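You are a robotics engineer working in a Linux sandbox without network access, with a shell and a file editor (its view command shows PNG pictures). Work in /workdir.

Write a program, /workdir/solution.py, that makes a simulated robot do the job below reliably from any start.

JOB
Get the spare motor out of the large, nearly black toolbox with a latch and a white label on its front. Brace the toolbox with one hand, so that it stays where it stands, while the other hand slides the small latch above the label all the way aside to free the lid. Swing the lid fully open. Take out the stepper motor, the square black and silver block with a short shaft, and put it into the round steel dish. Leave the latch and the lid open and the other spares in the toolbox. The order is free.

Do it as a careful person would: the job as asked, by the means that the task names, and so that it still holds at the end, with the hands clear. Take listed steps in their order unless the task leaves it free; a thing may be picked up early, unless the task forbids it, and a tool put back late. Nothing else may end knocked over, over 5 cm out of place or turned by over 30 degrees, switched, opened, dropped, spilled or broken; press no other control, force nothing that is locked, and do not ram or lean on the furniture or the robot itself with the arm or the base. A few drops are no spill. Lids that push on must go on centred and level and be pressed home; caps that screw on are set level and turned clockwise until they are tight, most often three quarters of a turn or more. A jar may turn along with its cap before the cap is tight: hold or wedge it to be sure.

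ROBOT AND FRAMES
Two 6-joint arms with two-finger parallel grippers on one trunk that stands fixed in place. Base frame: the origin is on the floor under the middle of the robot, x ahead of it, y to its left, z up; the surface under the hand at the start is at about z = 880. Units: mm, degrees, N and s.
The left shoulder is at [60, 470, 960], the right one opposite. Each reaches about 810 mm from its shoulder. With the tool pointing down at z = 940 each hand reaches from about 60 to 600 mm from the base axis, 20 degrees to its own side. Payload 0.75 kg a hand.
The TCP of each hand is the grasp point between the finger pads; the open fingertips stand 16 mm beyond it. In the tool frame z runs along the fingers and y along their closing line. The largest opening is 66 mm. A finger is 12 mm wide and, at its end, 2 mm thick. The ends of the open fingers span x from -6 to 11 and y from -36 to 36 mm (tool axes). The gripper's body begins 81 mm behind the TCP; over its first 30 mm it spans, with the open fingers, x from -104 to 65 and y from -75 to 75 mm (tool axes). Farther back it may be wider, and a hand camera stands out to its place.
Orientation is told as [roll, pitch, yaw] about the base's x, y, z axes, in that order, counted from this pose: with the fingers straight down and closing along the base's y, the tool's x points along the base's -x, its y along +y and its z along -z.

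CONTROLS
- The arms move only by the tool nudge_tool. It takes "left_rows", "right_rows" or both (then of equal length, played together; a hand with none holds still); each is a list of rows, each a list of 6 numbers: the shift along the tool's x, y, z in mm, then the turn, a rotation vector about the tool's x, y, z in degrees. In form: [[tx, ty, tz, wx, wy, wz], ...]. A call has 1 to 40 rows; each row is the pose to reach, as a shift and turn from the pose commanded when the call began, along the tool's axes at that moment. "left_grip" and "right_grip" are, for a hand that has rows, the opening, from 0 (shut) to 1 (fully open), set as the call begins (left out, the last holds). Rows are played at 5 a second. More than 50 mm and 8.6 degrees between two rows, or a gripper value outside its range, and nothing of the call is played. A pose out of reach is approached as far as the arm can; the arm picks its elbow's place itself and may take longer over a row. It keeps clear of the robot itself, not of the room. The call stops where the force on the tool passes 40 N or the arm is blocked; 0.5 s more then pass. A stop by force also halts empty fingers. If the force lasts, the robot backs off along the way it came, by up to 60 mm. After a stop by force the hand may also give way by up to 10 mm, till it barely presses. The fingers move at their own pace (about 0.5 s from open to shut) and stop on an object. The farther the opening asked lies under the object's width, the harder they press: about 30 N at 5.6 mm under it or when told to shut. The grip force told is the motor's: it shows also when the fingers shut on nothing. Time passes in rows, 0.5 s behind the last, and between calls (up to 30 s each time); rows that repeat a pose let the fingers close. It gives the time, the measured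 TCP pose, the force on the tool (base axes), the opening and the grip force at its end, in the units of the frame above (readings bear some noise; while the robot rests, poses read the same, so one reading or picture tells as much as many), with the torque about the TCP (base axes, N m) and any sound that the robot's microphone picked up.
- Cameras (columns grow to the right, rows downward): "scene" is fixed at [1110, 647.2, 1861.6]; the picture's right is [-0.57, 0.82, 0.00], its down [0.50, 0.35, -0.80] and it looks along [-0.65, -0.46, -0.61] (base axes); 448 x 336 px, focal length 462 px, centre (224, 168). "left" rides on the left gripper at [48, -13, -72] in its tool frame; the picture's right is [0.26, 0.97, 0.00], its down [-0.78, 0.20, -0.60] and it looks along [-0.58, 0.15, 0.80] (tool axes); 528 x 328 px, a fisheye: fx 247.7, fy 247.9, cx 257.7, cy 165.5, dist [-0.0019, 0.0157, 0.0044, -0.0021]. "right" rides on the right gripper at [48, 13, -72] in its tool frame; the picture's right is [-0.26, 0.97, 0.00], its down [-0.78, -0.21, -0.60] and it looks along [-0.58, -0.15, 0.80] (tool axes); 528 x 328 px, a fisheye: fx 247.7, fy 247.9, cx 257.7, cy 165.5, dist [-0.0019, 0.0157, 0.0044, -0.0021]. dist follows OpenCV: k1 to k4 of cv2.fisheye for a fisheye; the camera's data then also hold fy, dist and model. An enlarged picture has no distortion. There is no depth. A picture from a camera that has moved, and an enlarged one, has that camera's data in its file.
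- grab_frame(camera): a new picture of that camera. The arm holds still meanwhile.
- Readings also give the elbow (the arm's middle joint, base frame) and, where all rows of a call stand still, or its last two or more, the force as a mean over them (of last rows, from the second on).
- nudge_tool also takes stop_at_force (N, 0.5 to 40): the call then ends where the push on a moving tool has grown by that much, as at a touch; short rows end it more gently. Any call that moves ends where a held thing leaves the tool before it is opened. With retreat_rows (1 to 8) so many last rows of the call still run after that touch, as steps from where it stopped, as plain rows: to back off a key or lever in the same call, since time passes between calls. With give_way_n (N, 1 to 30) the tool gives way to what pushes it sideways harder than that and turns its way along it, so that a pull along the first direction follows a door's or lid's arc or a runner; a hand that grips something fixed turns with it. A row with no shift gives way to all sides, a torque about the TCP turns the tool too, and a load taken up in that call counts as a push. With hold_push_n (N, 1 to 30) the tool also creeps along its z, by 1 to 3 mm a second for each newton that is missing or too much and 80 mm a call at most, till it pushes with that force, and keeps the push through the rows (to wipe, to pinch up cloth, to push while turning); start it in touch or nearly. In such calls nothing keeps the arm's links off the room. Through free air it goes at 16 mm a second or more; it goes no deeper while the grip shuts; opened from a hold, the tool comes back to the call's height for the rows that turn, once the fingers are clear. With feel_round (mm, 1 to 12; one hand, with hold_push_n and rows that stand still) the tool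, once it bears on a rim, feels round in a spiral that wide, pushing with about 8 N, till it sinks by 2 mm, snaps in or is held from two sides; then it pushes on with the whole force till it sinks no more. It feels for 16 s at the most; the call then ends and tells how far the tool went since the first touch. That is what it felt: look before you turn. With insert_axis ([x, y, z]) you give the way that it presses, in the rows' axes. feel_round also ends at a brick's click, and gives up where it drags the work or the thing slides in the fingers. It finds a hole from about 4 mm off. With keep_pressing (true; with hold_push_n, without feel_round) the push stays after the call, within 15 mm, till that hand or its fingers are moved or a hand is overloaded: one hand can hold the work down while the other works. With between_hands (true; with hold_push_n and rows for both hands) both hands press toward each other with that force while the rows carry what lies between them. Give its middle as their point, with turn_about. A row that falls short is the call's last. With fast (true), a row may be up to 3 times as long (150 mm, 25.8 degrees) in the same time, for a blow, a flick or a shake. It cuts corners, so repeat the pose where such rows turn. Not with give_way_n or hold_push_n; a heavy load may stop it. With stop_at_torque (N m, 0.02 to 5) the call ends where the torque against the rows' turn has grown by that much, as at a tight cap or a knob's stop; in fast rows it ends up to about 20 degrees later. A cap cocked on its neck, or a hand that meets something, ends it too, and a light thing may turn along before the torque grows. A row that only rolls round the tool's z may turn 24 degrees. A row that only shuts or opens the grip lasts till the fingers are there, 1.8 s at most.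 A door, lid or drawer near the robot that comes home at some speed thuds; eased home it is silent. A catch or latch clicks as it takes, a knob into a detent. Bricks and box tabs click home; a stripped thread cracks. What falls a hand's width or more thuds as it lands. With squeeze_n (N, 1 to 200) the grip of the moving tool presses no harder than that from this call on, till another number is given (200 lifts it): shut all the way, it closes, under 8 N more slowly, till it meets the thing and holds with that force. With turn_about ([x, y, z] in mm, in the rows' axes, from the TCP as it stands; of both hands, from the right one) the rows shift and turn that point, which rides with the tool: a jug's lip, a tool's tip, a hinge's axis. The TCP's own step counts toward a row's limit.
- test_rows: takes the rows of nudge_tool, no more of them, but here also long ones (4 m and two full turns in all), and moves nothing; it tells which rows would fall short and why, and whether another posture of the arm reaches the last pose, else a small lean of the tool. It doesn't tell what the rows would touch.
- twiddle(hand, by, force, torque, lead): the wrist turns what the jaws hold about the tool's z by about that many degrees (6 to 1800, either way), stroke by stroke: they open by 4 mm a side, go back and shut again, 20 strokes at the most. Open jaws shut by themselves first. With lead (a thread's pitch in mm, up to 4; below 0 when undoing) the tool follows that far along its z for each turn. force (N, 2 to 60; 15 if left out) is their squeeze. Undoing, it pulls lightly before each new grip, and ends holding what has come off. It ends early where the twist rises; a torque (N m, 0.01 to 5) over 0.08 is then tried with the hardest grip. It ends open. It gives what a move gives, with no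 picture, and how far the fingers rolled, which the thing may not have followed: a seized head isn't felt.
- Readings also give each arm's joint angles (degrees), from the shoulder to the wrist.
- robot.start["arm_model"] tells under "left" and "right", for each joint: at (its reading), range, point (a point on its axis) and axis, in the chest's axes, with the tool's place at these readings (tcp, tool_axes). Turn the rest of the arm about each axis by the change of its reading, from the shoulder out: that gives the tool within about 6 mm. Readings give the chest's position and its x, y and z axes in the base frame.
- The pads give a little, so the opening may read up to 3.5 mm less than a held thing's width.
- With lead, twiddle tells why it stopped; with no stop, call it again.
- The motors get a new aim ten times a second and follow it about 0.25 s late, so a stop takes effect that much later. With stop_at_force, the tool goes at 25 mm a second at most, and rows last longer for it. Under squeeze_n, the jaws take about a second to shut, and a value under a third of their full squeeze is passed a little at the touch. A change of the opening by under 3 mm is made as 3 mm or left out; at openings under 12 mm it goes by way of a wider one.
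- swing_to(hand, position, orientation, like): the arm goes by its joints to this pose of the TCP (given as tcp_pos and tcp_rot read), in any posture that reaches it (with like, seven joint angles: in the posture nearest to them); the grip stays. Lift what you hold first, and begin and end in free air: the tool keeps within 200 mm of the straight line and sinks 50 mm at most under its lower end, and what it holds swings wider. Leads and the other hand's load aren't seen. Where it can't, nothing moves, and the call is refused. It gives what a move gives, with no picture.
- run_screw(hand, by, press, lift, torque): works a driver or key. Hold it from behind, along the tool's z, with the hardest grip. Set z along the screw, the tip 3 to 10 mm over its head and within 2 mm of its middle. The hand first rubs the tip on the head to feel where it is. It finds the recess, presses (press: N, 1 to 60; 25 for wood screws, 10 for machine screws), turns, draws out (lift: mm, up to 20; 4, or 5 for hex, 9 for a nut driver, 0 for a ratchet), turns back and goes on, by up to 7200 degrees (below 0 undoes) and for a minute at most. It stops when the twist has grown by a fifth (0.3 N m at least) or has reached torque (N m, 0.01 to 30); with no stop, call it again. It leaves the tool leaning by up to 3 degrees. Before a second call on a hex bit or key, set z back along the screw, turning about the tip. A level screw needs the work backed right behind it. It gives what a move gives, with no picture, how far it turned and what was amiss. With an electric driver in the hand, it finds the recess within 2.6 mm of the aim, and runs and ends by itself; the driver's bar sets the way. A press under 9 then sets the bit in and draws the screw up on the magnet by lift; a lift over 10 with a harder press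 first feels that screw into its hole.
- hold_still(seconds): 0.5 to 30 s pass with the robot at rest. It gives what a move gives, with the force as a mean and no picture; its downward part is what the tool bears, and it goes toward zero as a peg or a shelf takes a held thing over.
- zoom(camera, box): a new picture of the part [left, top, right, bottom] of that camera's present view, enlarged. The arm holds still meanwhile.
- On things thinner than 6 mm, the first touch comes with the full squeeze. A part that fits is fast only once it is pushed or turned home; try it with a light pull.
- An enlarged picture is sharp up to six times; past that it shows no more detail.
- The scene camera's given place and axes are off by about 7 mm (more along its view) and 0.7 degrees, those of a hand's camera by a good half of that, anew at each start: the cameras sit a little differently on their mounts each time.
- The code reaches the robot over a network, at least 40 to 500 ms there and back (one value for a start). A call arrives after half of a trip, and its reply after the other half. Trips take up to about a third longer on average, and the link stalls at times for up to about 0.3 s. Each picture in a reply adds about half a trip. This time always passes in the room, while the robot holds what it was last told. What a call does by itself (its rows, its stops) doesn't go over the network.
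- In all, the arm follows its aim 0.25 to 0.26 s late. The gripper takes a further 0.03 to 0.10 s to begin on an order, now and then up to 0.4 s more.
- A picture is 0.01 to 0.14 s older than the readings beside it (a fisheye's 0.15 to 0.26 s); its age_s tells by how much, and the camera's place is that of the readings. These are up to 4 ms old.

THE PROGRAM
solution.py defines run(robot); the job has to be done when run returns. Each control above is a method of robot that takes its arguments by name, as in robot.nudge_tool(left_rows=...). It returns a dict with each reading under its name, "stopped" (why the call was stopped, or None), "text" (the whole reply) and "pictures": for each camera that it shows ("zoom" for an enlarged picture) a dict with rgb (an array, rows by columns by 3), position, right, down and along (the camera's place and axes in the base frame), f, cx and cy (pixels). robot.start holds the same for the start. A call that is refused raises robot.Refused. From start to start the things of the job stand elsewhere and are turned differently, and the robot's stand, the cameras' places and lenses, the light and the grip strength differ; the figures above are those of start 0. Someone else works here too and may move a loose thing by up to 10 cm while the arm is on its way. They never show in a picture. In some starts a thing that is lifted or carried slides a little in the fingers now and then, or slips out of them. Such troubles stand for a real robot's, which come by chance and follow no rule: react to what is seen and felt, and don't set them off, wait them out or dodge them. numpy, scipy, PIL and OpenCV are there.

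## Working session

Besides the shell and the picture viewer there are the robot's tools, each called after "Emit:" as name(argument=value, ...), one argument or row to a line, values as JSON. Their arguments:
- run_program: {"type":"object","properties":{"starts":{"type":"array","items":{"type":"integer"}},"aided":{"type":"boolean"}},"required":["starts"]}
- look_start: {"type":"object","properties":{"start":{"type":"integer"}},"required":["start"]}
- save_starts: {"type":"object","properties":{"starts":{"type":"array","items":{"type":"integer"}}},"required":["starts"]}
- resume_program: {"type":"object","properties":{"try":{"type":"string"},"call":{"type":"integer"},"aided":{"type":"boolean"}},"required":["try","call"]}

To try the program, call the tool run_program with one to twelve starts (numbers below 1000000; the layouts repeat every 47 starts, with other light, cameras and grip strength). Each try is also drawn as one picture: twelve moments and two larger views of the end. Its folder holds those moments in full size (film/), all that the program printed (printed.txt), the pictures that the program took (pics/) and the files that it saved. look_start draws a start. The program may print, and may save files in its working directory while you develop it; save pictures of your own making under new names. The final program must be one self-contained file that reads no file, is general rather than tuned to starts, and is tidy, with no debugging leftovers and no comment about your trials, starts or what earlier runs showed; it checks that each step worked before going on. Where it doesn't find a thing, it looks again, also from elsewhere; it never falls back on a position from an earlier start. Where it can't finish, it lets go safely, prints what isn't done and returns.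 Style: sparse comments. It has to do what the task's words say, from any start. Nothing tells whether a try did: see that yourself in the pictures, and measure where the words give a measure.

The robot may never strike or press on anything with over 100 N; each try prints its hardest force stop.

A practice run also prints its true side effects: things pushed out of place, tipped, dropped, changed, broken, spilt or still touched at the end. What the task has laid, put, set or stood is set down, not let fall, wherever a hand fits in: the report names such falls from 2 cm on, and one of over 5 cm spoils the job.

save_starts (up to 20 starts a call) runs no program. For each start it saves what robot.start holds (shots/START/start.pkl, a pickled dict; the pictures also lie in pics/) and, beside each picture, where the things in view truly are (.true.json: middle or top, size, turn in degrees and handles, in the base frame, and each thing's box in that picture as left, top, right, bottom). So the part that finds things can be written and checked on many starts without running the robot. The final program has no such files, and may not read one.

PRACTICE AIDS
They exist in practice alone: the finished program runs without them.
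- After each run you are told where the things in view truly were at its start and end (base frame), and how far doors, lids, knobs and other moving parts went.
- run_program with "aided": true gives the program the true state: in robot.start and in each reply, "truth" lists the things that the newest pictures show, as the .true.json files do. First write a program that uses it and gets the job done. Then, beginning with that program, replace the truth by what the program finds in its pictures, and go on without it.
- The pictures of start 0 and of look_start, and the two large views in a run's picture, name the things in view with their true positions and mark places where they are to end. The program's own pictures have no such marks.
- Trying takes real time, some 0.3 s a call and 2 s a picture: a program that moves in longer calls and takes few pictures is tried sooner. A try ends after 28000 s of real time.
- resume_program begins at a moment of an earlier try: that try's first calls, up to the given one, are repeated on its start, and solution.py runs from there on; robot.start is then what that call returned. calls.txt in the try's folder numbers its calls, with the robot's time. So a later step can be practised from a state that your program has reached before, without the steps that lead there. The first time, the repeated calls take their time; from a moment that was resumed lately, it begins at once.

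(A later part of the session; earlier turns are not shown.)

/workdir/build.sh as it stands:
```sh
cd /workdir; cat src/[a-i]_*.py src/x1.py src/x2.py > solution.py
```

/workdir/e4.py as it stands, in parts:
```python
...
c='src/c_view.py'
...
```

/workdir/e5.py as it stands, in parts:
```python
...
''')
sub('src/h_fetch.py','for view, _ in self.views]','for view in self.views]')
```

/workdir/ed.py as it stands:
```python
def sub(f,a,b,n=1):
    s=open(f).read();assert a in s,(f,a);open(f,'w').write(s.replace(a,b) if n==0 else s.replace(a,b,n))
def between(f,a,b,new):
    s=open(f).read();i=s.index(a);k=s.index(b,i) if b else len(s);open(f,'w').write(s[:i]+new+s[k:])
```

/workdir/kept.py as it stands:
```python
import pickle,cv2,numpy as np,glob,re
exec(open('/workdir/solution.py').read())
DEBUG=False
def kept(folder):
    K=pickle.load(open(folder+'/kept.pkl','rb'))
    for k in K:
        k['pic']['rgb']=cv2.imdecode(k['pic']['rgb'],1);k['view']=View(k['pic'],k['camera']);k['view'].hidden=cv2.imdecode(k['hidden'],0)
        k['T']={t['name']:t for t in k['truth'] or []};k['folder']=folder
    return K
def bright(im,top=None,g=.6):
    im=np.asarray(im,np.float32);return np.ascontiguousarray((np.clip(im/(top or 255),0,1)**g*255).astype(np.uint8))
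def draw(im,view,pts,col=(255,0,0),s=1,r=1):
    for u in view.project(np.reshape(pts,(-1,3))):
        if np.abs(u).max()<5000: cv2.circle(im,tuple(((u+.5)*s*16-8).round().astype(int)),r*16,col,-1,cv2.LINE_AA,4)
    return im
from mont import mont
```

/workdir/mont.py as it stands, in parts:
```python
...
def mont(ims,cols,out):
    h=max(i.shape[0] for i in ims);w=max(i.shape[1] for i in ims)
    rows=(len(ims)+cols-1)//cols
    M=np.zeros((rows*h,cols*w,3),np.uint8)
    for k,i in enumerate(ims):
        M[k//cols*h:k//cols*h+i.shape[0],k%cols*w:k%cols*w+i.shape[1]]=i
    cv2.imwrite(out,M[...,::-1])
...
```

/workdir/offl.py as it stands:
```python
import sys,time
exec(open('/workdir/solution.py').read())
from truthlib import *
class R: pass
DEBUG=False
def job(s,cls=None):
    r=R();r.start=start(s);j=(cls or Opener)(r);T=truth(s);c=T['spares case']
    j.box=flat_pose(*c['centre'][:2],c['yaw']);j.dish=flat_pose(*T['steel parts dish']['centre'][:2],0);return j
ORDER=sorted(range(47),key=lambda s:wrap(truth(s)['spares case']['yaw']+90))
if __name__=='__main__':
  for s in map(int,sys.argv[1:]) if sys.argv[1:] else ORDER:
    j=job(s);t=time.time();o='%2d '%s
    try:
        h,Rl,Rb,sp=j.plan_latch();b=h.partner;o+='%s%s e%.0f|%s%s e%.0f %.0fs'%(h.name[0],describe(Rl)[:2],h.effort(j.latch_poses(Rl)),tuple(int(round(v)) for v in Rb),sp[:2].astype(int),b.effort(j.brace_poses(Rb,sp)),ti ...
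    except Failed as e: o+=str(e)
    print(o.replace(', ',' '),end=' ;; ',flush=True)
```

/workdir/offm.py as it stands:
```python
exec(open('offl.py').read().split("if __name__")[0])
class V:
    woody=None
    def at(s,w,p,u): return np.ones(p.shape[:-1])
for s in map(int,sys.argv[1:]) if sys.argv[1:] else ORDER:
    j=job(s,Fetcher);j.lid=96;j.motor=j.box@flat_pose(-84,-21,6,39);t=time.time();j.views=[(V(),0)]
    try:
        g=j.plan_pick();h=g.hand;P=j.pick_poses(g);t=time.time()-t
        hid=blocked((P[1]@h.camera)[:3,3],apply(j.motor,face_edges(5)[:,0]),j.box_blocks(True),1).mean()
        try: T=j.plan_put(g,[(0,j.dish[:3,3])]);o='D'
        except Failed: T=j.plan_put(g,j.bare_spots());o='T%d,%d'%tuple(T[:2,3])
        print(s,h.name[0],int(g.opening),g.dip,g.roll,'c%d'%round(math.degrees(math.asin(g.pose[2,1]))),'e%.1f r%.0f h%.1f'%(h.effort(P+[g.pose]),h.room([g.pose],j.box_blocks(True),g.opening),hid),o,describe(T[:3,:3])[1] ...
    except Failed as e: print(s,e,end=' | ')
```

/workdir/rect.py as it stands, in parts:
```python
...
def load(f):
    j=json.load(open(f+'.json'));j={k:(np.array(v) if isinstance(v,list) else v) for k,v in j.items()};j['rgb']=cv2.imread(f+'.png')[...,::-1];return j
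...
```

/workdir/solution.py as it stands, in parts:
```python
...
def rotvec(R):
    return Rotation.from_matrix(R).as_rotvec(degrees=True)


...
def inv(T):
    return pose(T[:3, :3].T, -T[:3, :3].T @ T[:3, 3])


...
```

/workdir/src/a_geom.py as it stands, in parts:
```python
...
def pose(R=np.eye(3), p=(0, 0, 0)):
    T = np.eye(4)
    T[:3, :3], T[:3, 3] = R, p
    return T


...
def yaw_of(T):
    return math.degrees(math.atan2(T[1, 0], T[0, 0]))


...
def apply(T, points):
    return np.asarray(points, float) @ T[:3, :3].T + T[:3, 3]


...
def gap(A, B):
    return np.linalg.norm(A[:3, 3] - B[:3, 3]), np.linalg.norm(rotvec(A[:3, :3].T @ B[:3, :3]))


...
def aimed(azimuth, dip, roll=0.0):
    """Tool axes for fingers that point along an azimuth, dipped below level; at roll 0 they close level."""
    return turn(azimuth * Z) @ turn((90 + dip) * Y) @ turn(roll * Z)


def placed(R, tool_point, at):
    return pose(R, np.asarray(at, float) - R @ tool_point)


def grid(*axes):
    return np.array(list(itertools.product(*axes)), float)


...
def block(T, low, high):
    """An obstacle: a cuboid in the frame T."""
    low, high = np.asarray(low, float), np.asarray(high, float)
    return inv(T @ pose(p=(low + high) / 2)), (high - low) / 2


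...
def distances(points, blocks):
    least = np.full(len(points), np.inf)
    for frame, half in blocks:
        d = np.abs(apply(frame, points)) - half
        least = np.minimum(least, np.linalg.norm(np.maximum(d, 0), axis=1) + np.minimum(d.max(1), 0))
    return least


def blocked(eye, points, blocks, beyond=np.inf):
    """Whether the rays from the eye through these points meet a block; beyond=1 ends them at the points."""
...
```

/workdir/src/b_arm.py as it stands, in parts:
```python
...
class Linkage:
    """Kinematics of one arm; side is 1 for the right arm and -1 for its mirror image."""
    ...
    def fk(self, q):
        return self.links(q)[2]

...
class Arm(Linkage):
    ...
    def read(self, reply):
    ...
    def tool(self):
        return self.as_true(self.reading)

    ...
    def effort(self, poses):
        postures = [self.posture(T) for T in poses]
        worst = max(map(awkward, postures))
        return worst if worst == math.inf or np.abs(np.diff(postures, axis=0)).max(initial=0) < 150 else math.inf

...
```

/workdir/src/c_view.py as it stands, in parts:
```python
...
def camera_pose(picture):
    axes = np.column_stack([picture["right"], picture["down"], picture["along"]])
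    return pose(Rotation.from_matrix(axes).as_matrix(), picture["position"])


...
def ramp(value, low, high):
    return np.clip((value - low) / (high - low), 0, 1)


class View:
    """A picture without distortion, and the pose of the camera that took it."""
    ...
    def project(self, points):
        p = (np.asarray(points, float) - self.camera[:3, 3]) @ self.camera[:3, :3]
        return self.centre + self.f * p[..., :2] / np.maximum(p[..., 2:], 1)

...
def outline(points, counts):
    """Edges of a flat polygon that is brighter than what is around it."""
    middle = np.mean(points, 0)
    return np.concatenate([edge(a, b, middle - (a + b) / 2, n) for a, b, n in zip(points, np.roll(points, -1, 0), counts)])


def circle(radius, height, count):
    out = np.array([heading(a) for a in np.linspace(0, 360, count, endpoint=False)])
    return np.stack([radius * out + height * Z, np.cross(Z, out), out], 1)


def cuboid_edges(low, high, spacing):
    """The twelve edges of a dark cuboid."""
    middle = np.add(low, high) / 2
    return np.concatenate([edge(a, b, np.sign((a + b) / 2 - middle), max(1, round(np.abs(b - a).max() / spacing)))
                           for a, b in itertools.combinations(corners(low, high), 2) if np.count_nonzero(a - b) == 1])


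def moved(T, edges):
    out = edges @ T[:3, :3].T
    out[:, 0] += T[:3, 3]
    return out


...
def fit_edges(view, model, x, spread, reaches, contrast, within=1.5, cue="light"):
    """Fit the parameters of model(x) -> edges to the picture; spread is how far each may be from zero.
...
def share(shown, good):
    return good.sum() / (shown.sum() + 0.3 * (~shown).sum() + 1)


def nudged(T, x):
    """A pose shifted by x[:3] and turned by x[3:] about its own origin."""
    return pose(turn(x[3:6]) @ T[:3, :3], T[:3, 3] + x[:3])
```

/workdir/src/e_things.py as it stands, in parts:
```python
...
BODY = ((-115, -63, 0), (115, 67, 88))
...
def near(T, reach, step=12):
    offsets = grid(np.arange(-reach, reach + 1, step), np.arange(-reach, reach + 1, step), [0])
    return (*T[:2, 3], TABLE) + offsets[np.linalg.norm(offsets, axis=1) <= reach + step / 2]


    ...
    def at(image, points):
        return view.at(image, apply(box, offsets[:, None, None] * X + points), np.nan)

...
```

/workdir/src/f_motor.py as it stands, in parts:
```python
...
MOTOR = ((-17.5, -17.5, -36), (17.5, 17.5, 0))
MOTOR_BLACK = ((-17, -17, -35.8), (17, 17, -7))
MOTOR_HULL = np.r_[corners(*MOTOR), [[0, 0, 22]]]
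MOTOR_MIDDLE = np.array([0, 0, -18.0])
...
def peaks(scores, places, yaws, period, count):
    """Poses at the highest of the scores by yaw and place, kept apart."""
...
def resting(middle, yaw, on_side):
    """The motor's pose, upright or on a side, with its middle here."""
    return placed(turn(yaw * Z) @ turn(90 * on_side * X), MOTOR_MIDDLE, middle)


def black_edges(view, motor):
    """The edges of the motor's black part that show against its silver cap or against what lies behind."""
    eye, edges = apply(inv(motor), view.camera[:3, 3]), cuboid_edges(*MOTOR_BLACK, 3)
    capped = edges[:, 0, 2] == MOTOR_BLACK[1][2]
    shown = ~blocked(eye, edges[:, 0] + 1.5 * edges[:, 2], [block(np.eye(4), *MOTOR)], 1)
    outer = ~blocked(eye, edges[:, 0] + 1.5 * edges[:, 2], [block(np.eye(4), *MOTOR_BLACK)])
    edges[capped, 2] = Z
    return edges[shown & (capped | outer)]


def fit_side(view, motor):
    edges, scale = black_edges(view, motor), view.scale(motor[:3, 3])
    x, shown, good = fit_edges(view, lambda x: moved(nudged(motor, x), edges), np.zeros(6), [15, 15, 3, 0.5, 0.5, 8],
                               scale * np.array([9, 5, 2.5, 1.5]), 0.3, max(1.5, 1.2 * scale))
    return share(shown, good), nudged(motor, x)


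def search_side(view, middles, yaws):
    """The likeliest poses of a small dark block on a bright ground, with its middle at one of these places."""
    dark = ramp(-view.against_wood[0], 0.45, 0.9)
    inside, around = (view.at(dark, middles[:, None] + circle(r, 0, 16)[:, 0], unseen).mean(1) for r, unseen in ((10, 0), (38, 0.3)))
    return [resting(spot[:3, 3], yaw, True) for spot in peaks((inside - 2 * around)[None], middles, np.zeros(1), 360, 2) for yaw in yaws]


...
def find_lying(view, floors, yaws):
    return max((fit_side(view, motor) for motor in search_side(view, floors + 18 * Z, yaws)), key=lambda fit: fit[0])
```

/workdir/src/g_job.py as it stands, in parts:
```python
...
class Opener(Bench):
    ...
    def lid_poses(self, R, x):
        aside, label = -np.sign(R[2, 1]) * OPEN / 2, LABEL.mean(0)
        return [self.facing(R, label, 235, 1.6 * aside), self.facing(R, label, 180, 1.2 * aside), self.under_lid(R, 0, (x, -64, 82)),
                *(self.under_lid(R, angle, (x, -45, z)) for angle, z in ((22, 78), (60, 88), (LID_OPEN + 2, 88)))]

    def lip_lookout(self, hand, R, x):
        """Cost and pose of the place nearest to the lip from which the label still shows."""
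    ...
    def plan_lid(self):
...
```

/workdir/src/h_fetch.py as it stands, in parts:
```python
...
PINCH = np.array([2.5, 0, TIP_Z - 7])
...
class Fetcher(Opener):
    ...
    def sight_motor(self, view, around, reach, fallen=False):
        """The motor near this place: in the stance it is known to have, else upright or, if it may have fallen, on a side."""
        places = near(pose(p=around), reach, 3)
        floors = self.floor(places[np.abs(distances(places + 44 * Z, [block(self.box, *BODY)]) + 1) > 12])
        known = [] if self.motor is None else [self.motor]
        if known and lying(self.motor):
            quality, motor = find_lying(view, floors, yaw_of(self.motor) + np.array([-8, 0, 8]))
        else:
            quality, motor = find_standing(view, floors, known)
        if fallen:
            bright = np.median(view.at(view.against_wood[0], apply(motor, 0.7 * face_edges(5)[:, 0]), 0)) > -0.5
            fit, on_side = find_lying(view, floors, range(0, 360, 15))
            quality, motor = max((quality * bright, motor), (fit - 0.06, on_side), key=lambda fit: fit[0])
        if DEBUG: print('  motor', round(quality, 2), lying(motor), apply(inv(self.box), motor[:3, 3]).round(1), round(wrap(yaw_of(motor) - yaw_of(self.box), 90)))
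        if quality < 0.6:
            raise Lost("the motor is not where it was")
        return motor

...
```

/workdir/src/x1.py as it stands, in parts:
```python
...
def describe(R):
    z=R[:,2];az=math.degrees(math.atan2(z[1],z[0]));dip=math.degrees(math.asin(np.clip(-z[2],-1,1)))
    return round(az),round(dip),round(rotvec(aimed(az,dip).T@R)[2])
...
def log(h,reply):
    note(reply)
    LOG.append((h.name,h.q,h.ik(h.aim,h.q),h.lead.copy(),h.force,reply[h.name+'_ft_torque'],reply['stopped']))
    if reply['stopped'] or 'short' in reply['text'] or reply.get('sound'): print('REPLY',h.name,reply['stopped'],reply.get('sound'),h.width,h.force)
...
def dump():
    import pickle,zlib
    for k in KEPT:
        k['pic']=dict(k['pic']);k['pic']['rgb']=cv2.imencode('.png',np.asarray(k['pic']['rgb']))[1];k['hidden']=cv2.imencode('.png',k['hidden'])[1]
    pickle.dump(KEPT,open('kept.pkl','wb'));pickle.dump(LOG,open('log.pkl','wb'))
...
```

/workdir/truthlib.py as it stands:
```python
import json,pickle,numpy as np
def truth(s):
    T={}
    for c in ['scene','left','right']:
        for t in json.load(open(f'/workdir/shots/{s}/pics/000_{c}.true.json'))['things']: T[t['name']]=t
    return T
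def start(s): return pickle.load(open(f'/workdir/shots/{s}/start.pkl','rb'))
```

View /workdir/runs/034_start119/film.png

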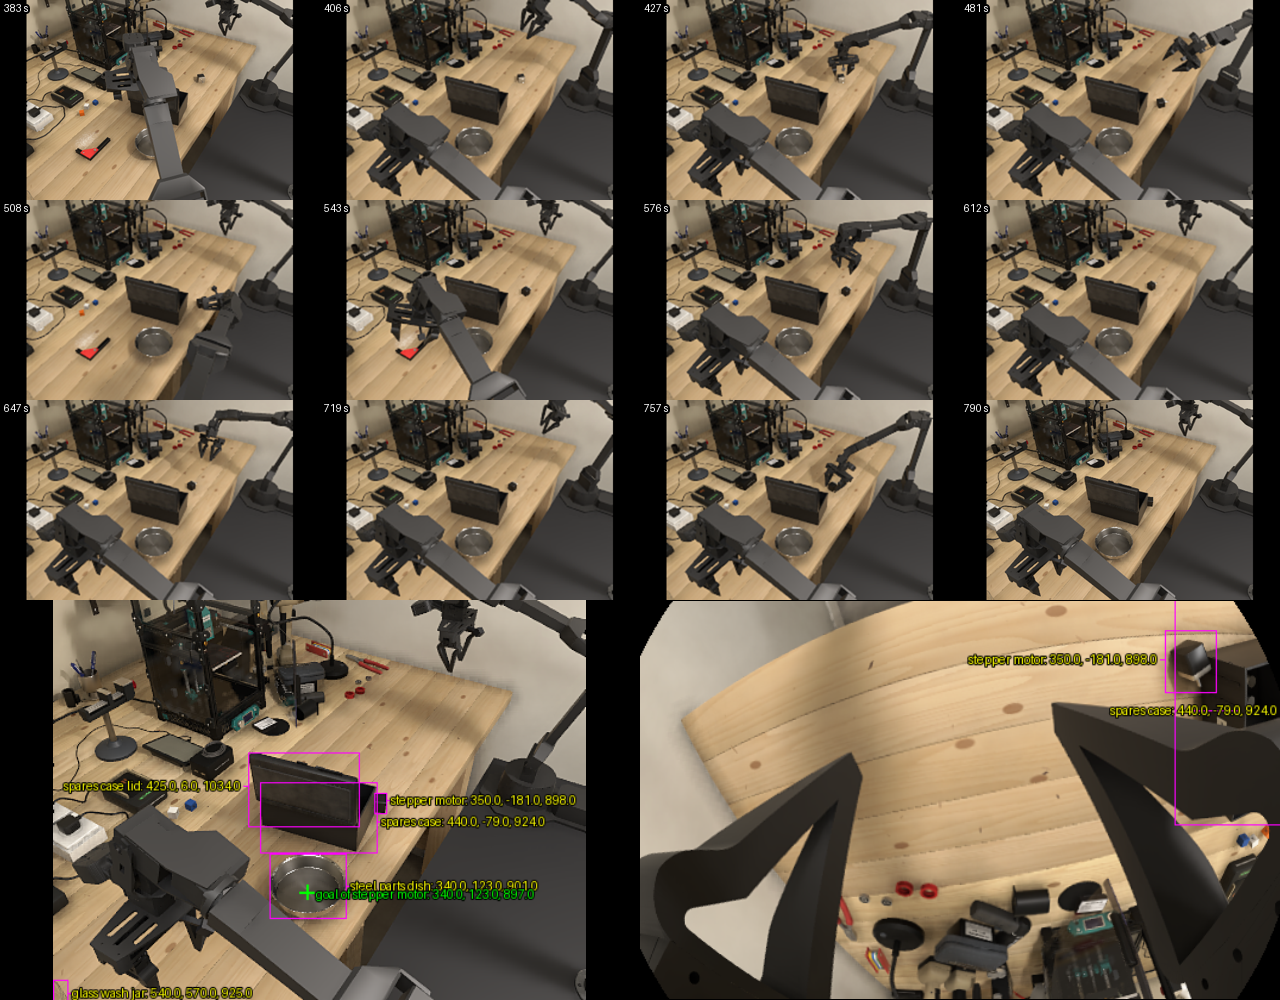

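```bash
cd /workdir; sh build.sh; python - <<'EOF'
exec(open('/workdir/kept.py').read())
L=pickle.load(open('runs/034_start119/log.pkl','rb'))
C=[l.split() for l in open('runs/034_start119/calls.txt')]
N=[c for c in C if c[-1]=='nudge_tool'];print(len(C),len(N),len(L),C[0],C[-1])
N=N[-len(L):]
for i,l in enumerate(L):
    if l[-1]: 
        for k in range(i-4,i+1): print(N[k][:2],L[k][0],Linkage(1).fk(L[k][1])[:3,3].round(),L[k][4],L[k][-1])
        print()
K=kept('runs/034_start119')
for i,k in enumerate(K):
    m=k['T'].get('stepper motor')
    if m and k['stage'] in('pick','seek'): print(i,k['stage'],k['hand'][0],m['centre'],m['yaw'],end='; ')
EOF
```

```text
372 263 126 ['1', '0.2', 's', 'zoom'] ['372', '790.0', 's', 'nudge_tool']
['289', '592.7'] right [ 301. -289.  908.] [-1.3  0.7  7.8] None
['290', '594.2'] right [ 299. -288.  923.] [  1.7  -0.3 -12. ] None
['291', '596.0'] right [ 299. -287.  952.] [  1.    1.8 -12.4] None
['292', '598.0'] right [ 299. -287.  986.] [  1.5   0.9 -11. ] None
['293', '600.1'] right [ 298. -286. 1013.] [1.9 2.  3.6] stopped in row 5 (right hand): the held thing left the tool; the commanded pose is now the measured one

['333', '696.2'] right [ 389. -302.  912.] [ 3.3 -1.5  6.4] None
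['334', '697.9'] right [ 389. -296.  903.] [ 2.1 -1.1  7.1] None
['335', '699.9'] right [ 389. -295.  903.] [ 4.  -1.   8.5] None
['336', '701.3'] right [ 389. -296.  914.] [ -0.8   1.2 -12.8] None
['337', '703.6'] right [ 389. -296.  946.] [0.  1.5 0.3] stopped in row 5 (right hand): the held thing left the tool; the commanded pose is now the measured one

['365', '762.4'] right [ 382. -292.  943.] [  1.5   1.  -12.7] None
['366', '764.3'] right [ 382. -293.  977.] [  1.3   2.3 -12. ] None
['367', '766.4'] right [ 382. -293. 1010.] [  2.2   1.1 -12.2] None
['368', '781.0'] right [ 336. -263.  999.] [ 9.7  6.1 -3.6] None
['369', '783.4'] right [ 326. -257. 1003.] [2.2 2.6 1.5] stopped in row 6 (right hand): the held thing left the tool; the commanded pose is now the measured one

9 seek r [363.0, -376.0, 897.0] 3.0; 10 pick r [363.0, -376.0, 897.0] 3.0; 11 pick r [363.0, -376.0, 897.0] 3.0; 12 seek r [280.0, -215.0, 897.0] 103.0; 13 pick l [280.0, -215.0, 897.0] 103.0; 14 pick l [280.0, -215.0, 897.0] 103.0; 21 seek r [300.0, -312.0, 897.0] 124.0; 22 pick r [300.0, -312.0, 897.0] 124.0; 23 pick r [300.0, -312.0, 897.0] 124.0; 30 seek r [381.0, -314.0, 897.0] -158.0; 31 pick r [381.0, -314.0, 897.0] -158.0; 38 seek r [381.0, -314.0, 897.0] -158.0; 39 pick r [381.0, -314.0, 897.0] -158.0; 40 pick r [381.0, -314.0, 897.0] -158.0; 47 seek r [375.0, -310.0, 897.0] -158.0; 48 pick r [375.0, -310.0, 897.0] -158.0; 49 pick r [375.0, -310.0, 897.0] -158.0; 
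```

```bash
cd /workdir; cat > src/y4.py <<'EOF'
def run(robot):
    import pickle
    ims=[]
    for k in range(8):
        ims.append(robot.zoom(camera='right',box=[170,90,350,270])['pictures']['zoom']['rgb'])
        r=robot.nudge_tool(right_rows=[[0,0,-7,0,0,0],[0,0,-14,0,0,0]])
        print(r['time_s'],r['right_tcp_pos'],r['right_width'],r['right_gripper_force'],r['stopped'])
    pickle.dump(ims,open('o.pkl','wb'))
EOF
cat src/[a-i]_*.py src/x1.py src/y4.py > solution.py
```

```text
(no output)
```

Emit:
resume_program(
  try="034_start119",
  call=291,
  aided=true,
)

```text
start 119: the program ran to its end; ended at 610 s after 16 calls; force stops 0; side effects: spare motor is still touched; picture: runs/035_start119/film.png
truly, at the start (base frame, mm): spares case middle [441.0, -85.0, 924.0], turned 10.0 degrees; spares case latch middle [453.0, -155.0, 965.0], slid to 0.0 (shut 0.0, open 26.0); spares case lid middle [440.0, -82.0, 977.0], turned to -0.0 degrees (shut 0.0, open 96.0); steel parts dish middle [340.0, 123.0, 901.0], turned -9.0 degrees; glass wash jar middle [540.0, 570.0, 925.0], turned -90.0 degrees
truly, at the end (base frame, mm): spares case middle [440.0, -79.0, 924.0], turned 10.0 degrees; spares case lid middle [425.0, 5.0, 1034.0], turned to 96.0 degrees (shut 0.0, open 96.0); stepper motor middle [305.0, -294.0, 1054.0], turned 106.0 degrees; steel parts dish middle [340.0, 123.0, 901.0], turned -9.0 degrees; glass wash jar middle [540.0, 570.0, 925.0], turned -90.0 degrees; frame corner middle [551.0, 247.0, 889.0], turned -90.0 degrees; printer door middle [743.0, -371.0, 1053.0], turned to 57.1 degrees (shut 0.0, open 100.0)
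truly, parts that move: spares case latch slides from 0 (shut) to 26 (open) mm: 0 at the start, 0 to 0 on the way, 0 at the end; spares case lid turns from 0 (shut) to 96 (open) degrees: -0 at the start, -0 to 96 on the way, 96 at the end; printer door turns from 0 (shut) to 100 (open) degrees: 57.1 at the start, 57.1 to 57.1 on the way, 57.1 at the end
597.9 [300.1, -285.8, 967.1] 34.8 32.5 None
599.6 [300.6, -282.1, 979.3] 34.8 32.7 None
601.3 [301.7, -280.4, 993.0] 34.8 32.5 None
603.0 [303.4, -278.2, 1007.0] 34.8 33.0 None
604.6 [304.6, -276.4, 1021.3] 34.8 32.8 None
606.2 [305.4, -274.4, 1035.1] 34.8 32.8 None
608.0 [305.7, -272.0, 1049.4] 34.8 32.8 None
609.7 [306.3, -271.1, 1064.6] 34.8 32.8 None
```

```bash
cd /workdir; sh build.sh; python - <<'EOF'
exec(open('/workdir/kept.py').read())
ims=pickle.load(open('runs/035_start119/o.pkl','rb'))
mont([cv2.resize(bright(i,g=.7),(330,330)) for i in ims[::2]],4,'v/a.png')
EOF
```

```text
(no output)
```

View /workdir/v/a.png

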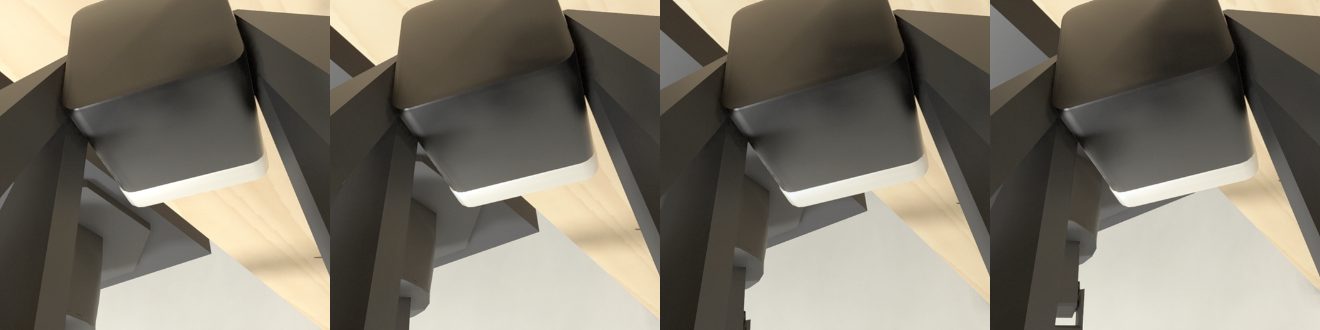

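```bash
cd /workdir; python - <<'EOF'
exec(open('/workdir/kept.py').read())
L=pickle.load(open('runs/034_start119/log.pkl','rb'))
i=[i for i,l in enumerate(L) if l[-1]][0]
A,B=[Linkage(1).fk(L[k][2]) for k in (i-1,i)]
S=inv(A)@B;row=np.r_[S[:3,3],rotvec(S[:3,:3])];print(row)
open('src/y4.py','w').write('''
def run(robot):
    row=np.array(%s)
    robot.hold_still(seconds=3)
    for k in range(6):
        s=1 if k%%2==0 else -1
        r=robot.nudge_tool(right_rows=[(s*row*t/5).tolist() for t in range(1,6)],right_grip=0.0)
        print(r['time_s'],r['right_tcp_pos'],r['right_width'],r['right_gripper_force'],r['stopped'])
        if r['stopped']: break
'''%row.round(2).tolist())
EOF
cat src/[a-i]_*.py src/x1.py src/y4.py > solution.py
```

```text
[ -5.64  -0.29 -31.51  -0.11  -0.08  -0.12]
```

Emit:
resume_program(
  try="034_start119",
  call=292,
)

```text
start 119: the program ran to its end; ended at 613 s after 7 calls; force stops 0; side effects: spare motor is still touched; picture: runs/036_start119/film.png
truly, at the start (base frame, mm): spares case middle [441.0, -85.0, 924.0], turned 10.0 degrees; spares case latch middle [453.0, -155.0, 965.0], slid to 0.0 (shut 0.0, open 26.0); spares case lid middle [440.0, -82.0, 977.0], turned to -0.0 degrees (shut 0.0, open 96.0); steel parts dish middle [340.0, 123.0, 901.0], turned -9.0 degrees; glass wash jar middle [540.0, 570.0, 925.0], turned -90.0 degrees
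truly, at the end (base frame, mm): spares case middle [440.0, -79.0, 924.0], turned 10.0 degrees; spares case lid middle [425.0, 5.0, 1034.0], turned to 96.0 degrees (shut 0.0, open 96.0); stepper motor middle [300.0, -308.0, 987.0], turned 68.0 degrees; steel parts dish middle [340.0, 123.0, 901.0], turned -9.0 degrees; glass wash jar middle [540.0, 570.0, 925.0], turned -90.0 degrees; printer door middle [743.0, -371.0, 1053.0], turned to 57.1 degrees (shut 0.0, open 100.0)
truly, parts that move: spares case latch slides from 0 (shut) to 26 (open) mm: 0 at the start, 0 to 0 on the way, 0 at the end; spares case lid turns from 0 (shut) to 96 (open) degrees: -0 at the start, -0 to 96 on the way, 96 at the end; printer door turns from 0 (shut) to 100 (open) degrees: 57.1 at the start, 57.1 to 57.1 on the way, 57.1 at the end
604.0 [299.0, -286.2, 1017.6] 34.8 33.0 None
605.9 [300.1, -284.7, 996.9] 34.8 33.0 None
607.7 [298.9, -286.8, 1019.0] 34.8 32.5 None
609.5 [300.1, -285.4, 998.5] 34.8 32.8 None
611.3 [298.5, -287.1, 1017.7] 34.8 32.3 None
613.1 [300.3, -285.3, 997.9] 34.8 32.8 None
```

```bash
cd /workdir; sh build.sh; ls runs/035_start119/pics | head -4; python - <<'EOF'
exec(open('/workdir/kept.py').read())
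import json
K=kept('runs/034_start119');k=K[23]
cam=inv(k['tool'])@k['camera'];mount=inv(k['reading'])@camera_pose(k['pic'])
f=sorted(glob.glob('runs/035_start119/pics/*zoom*.png'))[0];p=json.load(open(f[:-4]+'.json'));print(p.keys())
p['rgb']=cv2.imread(f)[...,::-1];v=View(p,camera_pose(p));tool=camera_pose(p)@inv(mount);v.camera=tool@cam
ims=[]
for kk in K[22:24]:
    w=kk['view'];q,m=find_lying(w,near(pose(p=(300,-312,880)),45,3),range(0,360,15));print(q,yaw_of(m))
    im=bright(w.rgb);draw(im,w,moved(m,black_edges(w,m))[:,0]);draw(im,w,apply(m,MOTOR_HULL),(0,255,0),r=2);ims.append(im)
mo=resting(np.zeros(3),-20,True);held=inv(placed(aimed(-110,80,0),PINCH,3*Z))@mo
im=bright(v.rgb);draw(im,v,apply(tool@held,cuboid_edges(*MOTOR,2)[:,0]));draw(im,v,apply(tool@held,MOTOR_HULL),(0,255,0),r=3);ims.append(im)
mont(ims,3,'v/a.png')
EOF
```

```text
338_zoom.json
338_zoom.png
340_zoom.json
340_zoom.png
dict_keys(['position', 'right', 'down', 'along', 'f', 'cx', 'cy', 'age_s'])
0.7230769230769231 161.68633135775445
0.7346938775510204 159.76307941230178
```

View /workdir/v/a.png

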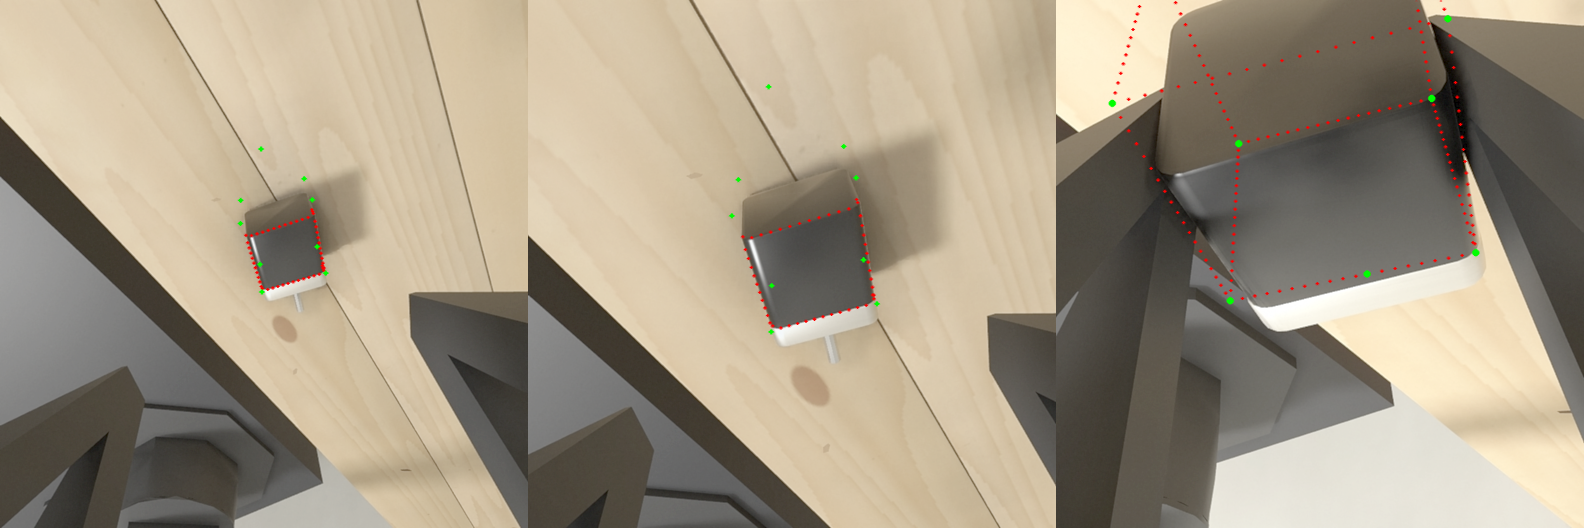

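```bash
cd /workdir; cat > e1.py <<'EOF'
exec(open('ed.py').read())
F='src/f_motor.py';H='src/h_fetch.py'
sub(F,"MOTOR_BLACK = ((-17, -17, -35.8), (17, 17, -7))\n","MOTOR_SIDE = np.array([[-17, 17, -35.8], [17, 17, -35.8], [17, 17, -7], [-17, 17, -7]])  # its black part\n")
between(F,'def black_edges(','def search_side(','''def fit_side(view, motor):
    """Fit the black upper side of a lying motor; the fit counts for less without the silver cap at its end."""
    edges, scale = outline(MOTOR_SIDE, [10] * 4) * np.array([[1], [1], [-1]]), view.scale(motor[:3, 3])
    x, shown, good = fit_edges(view, lambda x: moved(nudged(motor, x), edges), np.zeros(6), [15, 15, 4, 0.5, 0.5, 8],
                               scale * np.array([8, 5, 2.5, 1.5]), 0.18, max(1.5, 1.2 * scale))
    motor, shine = nudged(motor, x), np.log(view.silver + 12)
    cap, *others = (np.median(view.at(shine, apply(motor, line), 0)) for line in
                    (grid(range(-12, 13, 3), [17], [-3.5]), grid(range(-12, 13, 3), [17], [-39.5]), grid(range(-12, 13, 3), [17], [-20])))
    return share(shown, good) * (0.6 + 0.4 * ramp(cap - others[0], 0, 0.15)) * ramp(cap - others[1], 0.1, 0.4), motor


''')
sub(F,"middles[:, None] + circle(r, 0, 16)[:, 0], unseen).mean(1) for r, unseen in ((10, 0), (38, 0.3)))",
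 "middles[:, None] + circle(r, 17, 16)[:, 0], unseen).mean(1) for r, unseen in ((12, 0), (32, 0.3)))")
sub(F,"peaks((inside - 2 * around)[None], middles, np.zeros(1), 360, 2)","peaks((inside - around)[None], middles, np.zeros(1), 360, 4)")
EOF
python e1.py; sh build.sh; cat > t23.py <<'EOF'
exec(open('kept.py').read())
import time
ims=[]
def show(v,c,t):
    fl=near(pose(p=c),60,3)+(c[2]-897.5)*Z;t0=time.time()
    q,m=find_lying(v,fl,range(0,360,15))
    im=bright(v.rgb);draw(im,v,moved(m,outline(MOTOR_SIDE,[10]*4))[:,0]);draw(im,v,apply(m,MOTOR_HULL[-1]),(0,255,0),r=3)
    u=np.clip(v.project(apply(m,MOTOR_MIDDLE)).astype(int),110,v.size-110);im=cv2.resize(im[u[1]-110:u[1]+110,u[0]-110:u[0]+110],(220,220))
    cv2.putText(im,'%s %.2f z%.0f'%(t,q,m[2,3]),(3,14),0,.5,(0,0,255),1);ims.append(im);return time.time()-t0
for f in('032_start119','034_start119'):
    for i,k in enumerate(kept('runs/'+f)):
        m=k['T'].get('stepper motor')
        if m and k['stage'] in('start','seek','pick') and k['view'].f>400 and i>2: t=show(k['view'],m['centre'],str(i))
mont(ims,7,'v/a.png');print(t)
for f in sorted(glob.glob('runs/029_start1*')):
    for i,k in enumerate(kept(f)):
        m=k['T'].get('stepper motor')
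        if k['stage'] in('seek',) and m and distances([m['centre']],[block(k['box'],*BODY)])[0]>0 and k['view'].f>400:
            v=k['view'];print(round(find_lying(v,near(pose(p=m['centre']),110,3)+(m['foot_top_z'][0]-880)*Z,range(0,360,15))[0],2),end=' ')
EOF
python t23.py
```

```text
0.5011425018310547
0.39 0.34 0.41 0.54 0.46 0.34 0.59 0.32 0.49 0.37 
```

View /workdir/v/a.png

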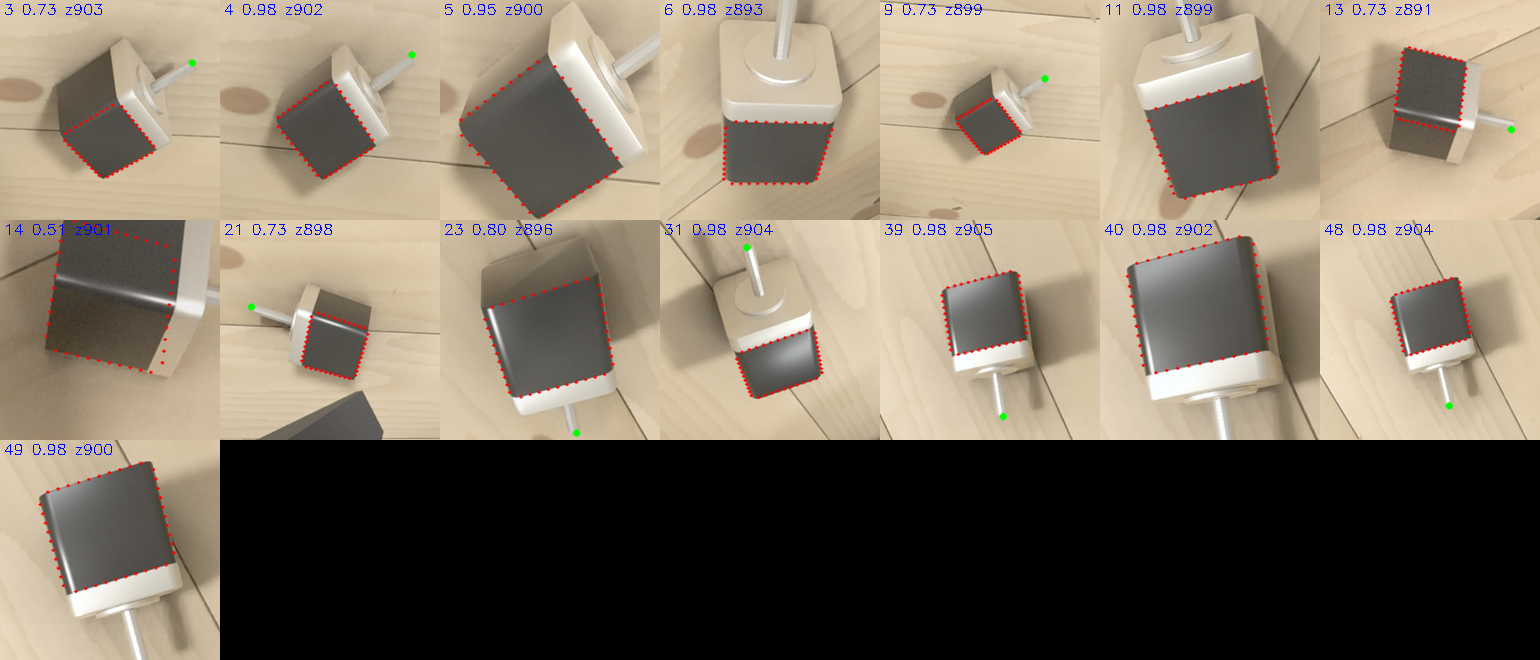

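```bash
cd /workdir; cat > e1.py <<'EOF'
exec(open('ed.py').read())
F='src/f_motor.py';H='src/h_fetch.py'
between(F,"MOTOR_SIDE =","MOTOR_HULL","MOTOR_BLACK = ((-17, -17, -35.8), (17, 17, -7))\n")
between(F,'def fit_side(','def search_side(','''def black_outlines(view, motor):
    """Two outlines of a lying motor's black part: all of it, and its upper side alone, as the others may mirror the table."""
    eye, edges = apply(inv(motor), view.camera[:3, 3]), cuboid_edges(*MOTOR_BLACK, 3)
    capped, upper = edges[:, 0, 2] == MOTOR_BLACK[1][2], edges[:, 0, 1] == MOTOR_BLACK[1][1]
    beside = edges[:, 0] + 1.5 * edges[:, 2]
    shown, outer = ~blocked(eye, beside, [block(np.eye(4), *MOTOR)], 1), ~blocked(eye, beside, [block(np.eye(4), *MOTOR_BLACK)])
    edges[capped, 2] = Z
    return edges[shown & (capped | outer)], edges[upper] * [[1, 1, 1], [1, 1, 1], [1, 0, 1]]


def fit_side(view, motor, edges):
    """Fit an outline of a lying motor; the fit counts for less without the silver cap at its end."""
    scale = view.scale(motor[:3, 3])
    x, shown, good = fit_edges(view, lambda x: moved(nudged(motor, x), edges), np.zeros(6), [15, 15, 4, 0.5, 0.5, 8],
                               scale * np.array([9, 5, 2.5, 1.5]), 0.18, max(1.5, 1.2 * scale))
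    motor = nudged(motor, x)
    cap, black, behind = (np.log(np.median(view.at(view.silver, apply(motor, grid(range(-12, 13, 3), [17], [z])), 0)) + 12)
                          for z in (-3.5, -20, -39.5))
    return share(shown, good) * (0.6 + 0.4 * ramp(cap - behind, 0, 0.15)) * ramp(cap - black, 0.1, 0.4), motor


''')
sub(F,"    return max((fit_side(view, motor) for motor in search_side(view, floors + 18 * Z, yaws)), key=lambda fit: fit[0])",
"""    return max((fit_side(view, motor, edges) for motor in search_side(view, floors + 18 * Z, yaws)
                for edges in black_outlines(view, motor)), key=lambda fit: fit[0])""")
sub(H,"(fit - 0.06, on_side)","(fit - 0.08, on_side)")
sub('t23.py',"moved(m,outline(MOTOR_SIDE,[10]*4))","moved(m,black_outlines(v,m)[1])")
EOF
python e1.py; sh build.sh; python t23.py
```

```text
1.0539350509643555
0.54 0.37 0.47 0.51 0.47 0.46 0.6 0.32 0.49 0.37 
```

View /workdir/v/a.png

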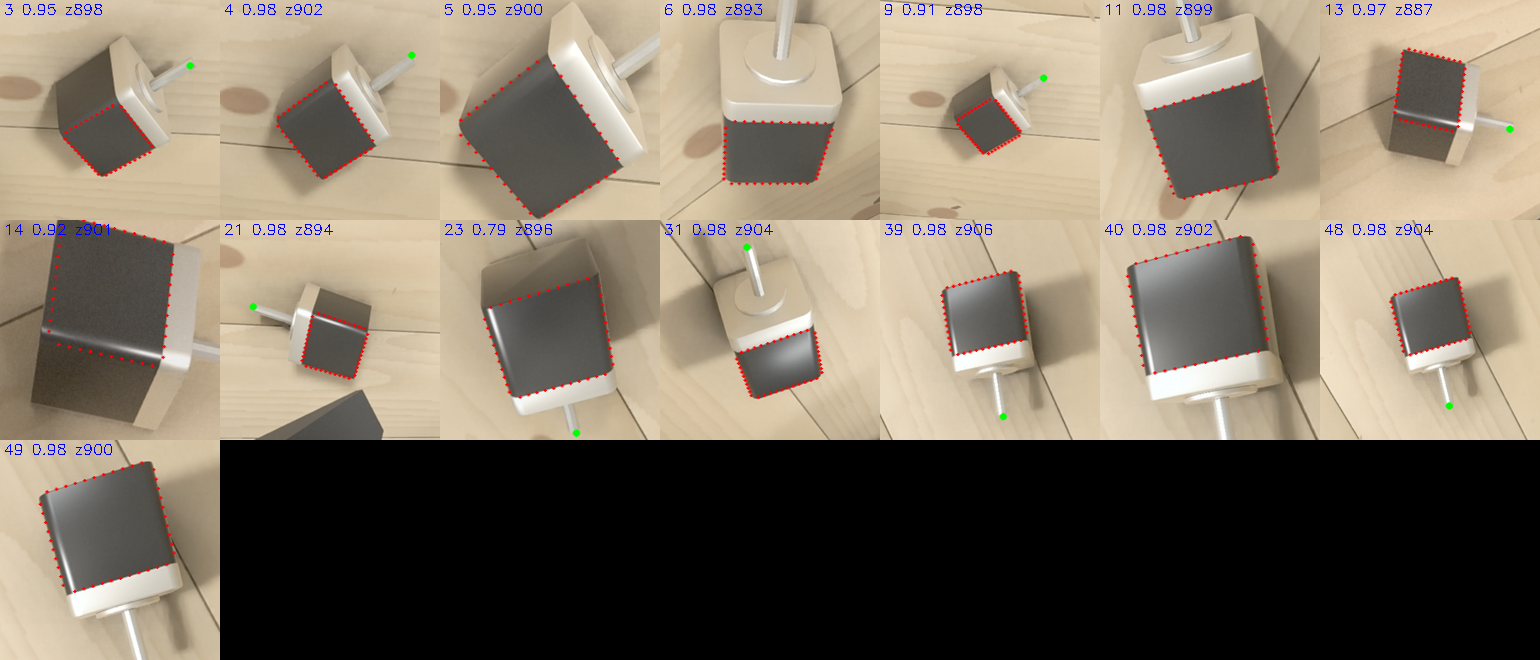

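```bash
cd /workdir; sed -i 's/j.views=\[(V(),0)\]/j.views=[V()]/; s/j.plan_put(g,\[(0,j.dish\[:3,3\])\])/j.plan_put(g,j.dish_spots())/' offm.py; cat > offd.py <<'EOF'
exec(open('offl.py').read().split("if __name__")[0])
for s in map(int,sys.argv[1:]) if sys.argv[1:] else ORDER:
    j=job(s);t=time.time()
    try:
        h,R,x=j.plan_lid();t=time.time()-t;c,T=j.lip_lookout(h,R,x)
        print(s,h.name[0],*describe(R),x,'e%.1f'%h.effort(j.lid_poses(R,x)),'d%s'%(T is not None and round(gap(T,j.lid_poses(R,x)[2])[0])),'%.0fs'%t,end=' | ',flush=True)
    except Failed as e: print(s,e,end=' | ')
EOF
(python offm.py > o1.txt 2>&1 &  python offd.py > o2.txt 2>&1; wait); cat o1.txt; echo; echo; cat o2.txt
```

```text
21 l 16 50 0 c0 e0.6 r5 h0.0 D 0 3s | 39 l 22 65 0 c0 e1.1 r8 h0.0 D 0 3s | 41 l 22 70 0 c0 e0.1 r8 h0.0 D 0 2s | 20 l 22 75 0 c12 e1.7 r6 h0.0 D 0 5s | 27 l 16 75 0 c6 e0.4 r5 h0.0 D 0 4s | 42 r 16 55 0 c0 e0.2 r7 h0.0 T277,127 0 5s | 40 l 16 75 0 c6 e0.2 r5 h0.0 D 0 5s | 17 r 16 50 0 c0 e0.2 r6 h0.0 D -22 4s | 24 r 22 75 0 c0 e0.2 r7 h0.0 T280,40 0 10s | 19 r 22 70 0 c0 e0.0 r8 h0.0 D -22 14s | 7 l 16 75 180 c-6 e0.4 r4 h0.0 D 0 10s | 34 r 16 50 0 c5 e1.2 r7 h0.0 T338,126 0 3s | 15 l 16 75 180 c-6 e1.4 r4 h0.0 D 0 14s | 22 r 22 60 0 c0 e0.2 r7 h0.0 D -15 8s | 10 r 22 60 0 c0 e0.3 r7 h0.0 T279,7 0 8s | 5 r 16 50 180 c-5 e1.9 r4 h0.0 T339,2 0 3s | 30 r 22 70 0 c0 e0.0 r8 h0.0 D -15 16s | 8 l 16 75 180 c-6 e1.6 r5 h0.0 D 0 7s | 9 r 22 60 0 c0 e2.3 r8 h0.0 T279,7 0 7s | 23 r 22 70 0 c0 e0.7 r9 h0.0 T279,69 0 11s | 12 l 22 90 180 c0 e0.0 r7 h0.0 D 0 2s | 36 r 22 80 0 c0 e0.0 r7 h0.0 T280,40 0 13s | 0 r 22 60 0 c0 e0.5 r7 h0.0 D -22 12s | 4 l 22 90 180 c0 e1.1 r5 h0.0 D 0 11s | 28 r 22 75 0 c0 e0.0 r7 h0.0 T280,70 0 12s | 16 r 22 80 0 c0 e0.0 r7 h0.0 T280,40 0 11s |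 35 l 22 90 180 c0 e0.7 r6 h0.0 D 0 3s | 14 r 22 55 0 c0 e0.7 r8 h0.0 T278,97 0 11s | 11 r 22 75 0 c0 e0.0 r8 h0.0 T280,40 0 11s | 13 r 22 75 0 c0 e0.1 r7 h0.0 D -22 13s | 46 r 16 70 0 c6 e2.7 r2 h0.5 D -15 3s | 44 r 16 75 0 c6 e0.9 r5 h0.2 T280,-19 0 6s | 18 r 16 75 0 c6 e2.8 r4 h0.5 T280,-19 0 4s | 29 r 22 70 0 c0 e0.5 r8 h0.0 T279,69 0 16s | 33 r 22 55 0 c0 e0.4 r6 h0.0 D 0 11s | 37 l 22 85 0 c0 e1.4 r7 h0.4 D 0 13s | 6 r 22 85 0 c6 e0.9 r8 h0.0 D -22 11s | 26 r 16 75 0 c6 e0.4 r5 h0.1 T280,-19 0 7s | 3 r 16 75 180 c-6 e0.7 r3 h0.0 T276,-22 0 5s | 31 r 22 90 180 c0 e0.6 r5 h0.0 T278,-51 0 10s | 32 r 22 90 0 c0 e0.0 r7 h0.0 T281,-17 0 8s | 1 r 22 90 180 c0 e0.3 r7 h0.0 T278,-21 0 7s | 45 r 22 90 0 c0 e0.1 r7 h0.0 T281,-198 0 11s | 25 r 16 75 180 c-6 e0.0 r4 h0.0 D -15 9s | 2 r 22 90 0 c0 e0.0 r7 h0.0 T282,-168 0 9s | 43 r 16 90 0 c0 e0.1 r8 h0.0 D -22 7s | 38 r 15 75 0 c6 e2.5 r1 h0.6 D -8 3s | 

21 l 114 20 -90 -48 e0.1 d44 0s | Traceback (most recent call last):
  File "/workdir/offd.py", line 3, in <module>
    j=job(s);t=time.time()
  File "<string>", line 7, in job
TypeError: 'numpy.ndarray' object is not callable
```

```bash
cd /workdir; sed -i 's/h,R,x=/h,Q,x=/; s/(h,R,x)/(h,Q,x)/; s/describe(R)/describe(Q)/; s/(R,x)/(Q,x)/g' offd.py; python offd.py
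```

```text
21 l 114 20 -90 -48 e0.1 d44 0s | 39 l 98 20 -90 -60 e0.0 d52 0s | 41 l 90 20 -90 -60 e0.0 d47 0s | 20 l 90 20 -90 -48 e0.3 d44 0s | 27 l 82 20 -90 -60 e0.0 d47 0s | 42 l 82 20 -90 -48 e0.7 d44 0s | 40 l 74 20 -90 -60 e0.2 d44 0s | 17 l 82 20 -90 -48 e2.4 d44 0s | 24 r 114 20 -90 -60 e0.0 d105 0s | 19 l 98 14 90 -60 e0.3 d70 0s | 7 l 98 20 90 -60 e0.1 d62 0s | 34 r 130 14 -90 -48 e0.0 d79 0s | 15 l 82 20 90 -60 e0.0 d54 0s | 22 l 82 14 90 -60 e0.0 d82 0s | 10 r 106 20 -90 -48 e0.0 d88 0s | 5 r 114 14 -90 -48 e0.3 d102 0s | 30 r 82 20 -90 -60 e0.0 d88 1s | 8 l 74 20 90 -60 e0.0 d63 0s | 9 r 106 20 -90 -48 e0.0 d94 0s | 23 r 90 20 -90 -48 e0.0 d88 0s | 12 l 90 20 90 -60 e0.0 d62 0s | 36 r 82 20 -90 -60 e0.0 d88 0s | 0 r 90 20 -90 -60 e0.0 d87 0s | 4 r 82 20 -90 -60 e0.0 d88 0s | 28 r 82 20 -90 -60 e0.0 d88 0s | 16 r 82 20 -90 -60 e0.0 d88 0s | 35 l 74 20 90 -60 e0.0 d63 0s | 14 r 82 20 -90 -60 e0.0 d88 0s | 11 r 82 20 -90 -60 e0.0 d88 0s | 13 r 82 20 -90 -60 e0.0 d88 0s | 46 r 82 14 -90 -48 e1.0 d100 0s | 44 r 82 20 -90 -48 e0.2 d83 0s | 18 r 74 14 -90 -48 e0.4 d85 0s | 29 r 82 20 -90 -60 e0.0 d88 0s | 33 r 114 20 90 -60 e0.1 d41 0s | 37 r 82 20 -90 -60 e0.0 d88 0s | 6 r 106 20 90 -60 e0.2 d37 0s | 26 r 106 20 90 -60 e0.1 d37 0s | 3 r 106 14 90 -60 e0.0 d41 0s | 31 r 98 20 90 -60 e0.2 d37 0s | 32 r 98 20 90 -60 e0.0 d37 0s | 1 r 82 20 90 -60 e0.0 d41 0s | 45 r 90 20 90 -60 e0.0 d41 0s | 25 r 82 20 90 -60 e0.0 d41 0s | 2 r 74 20 90 -60 e0.0 d45 0s | 43 r 34 20 90 -60 e0.0 d36 0s | 38 r 42 8 -90 -72 e2.0 d42 0s | 
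```

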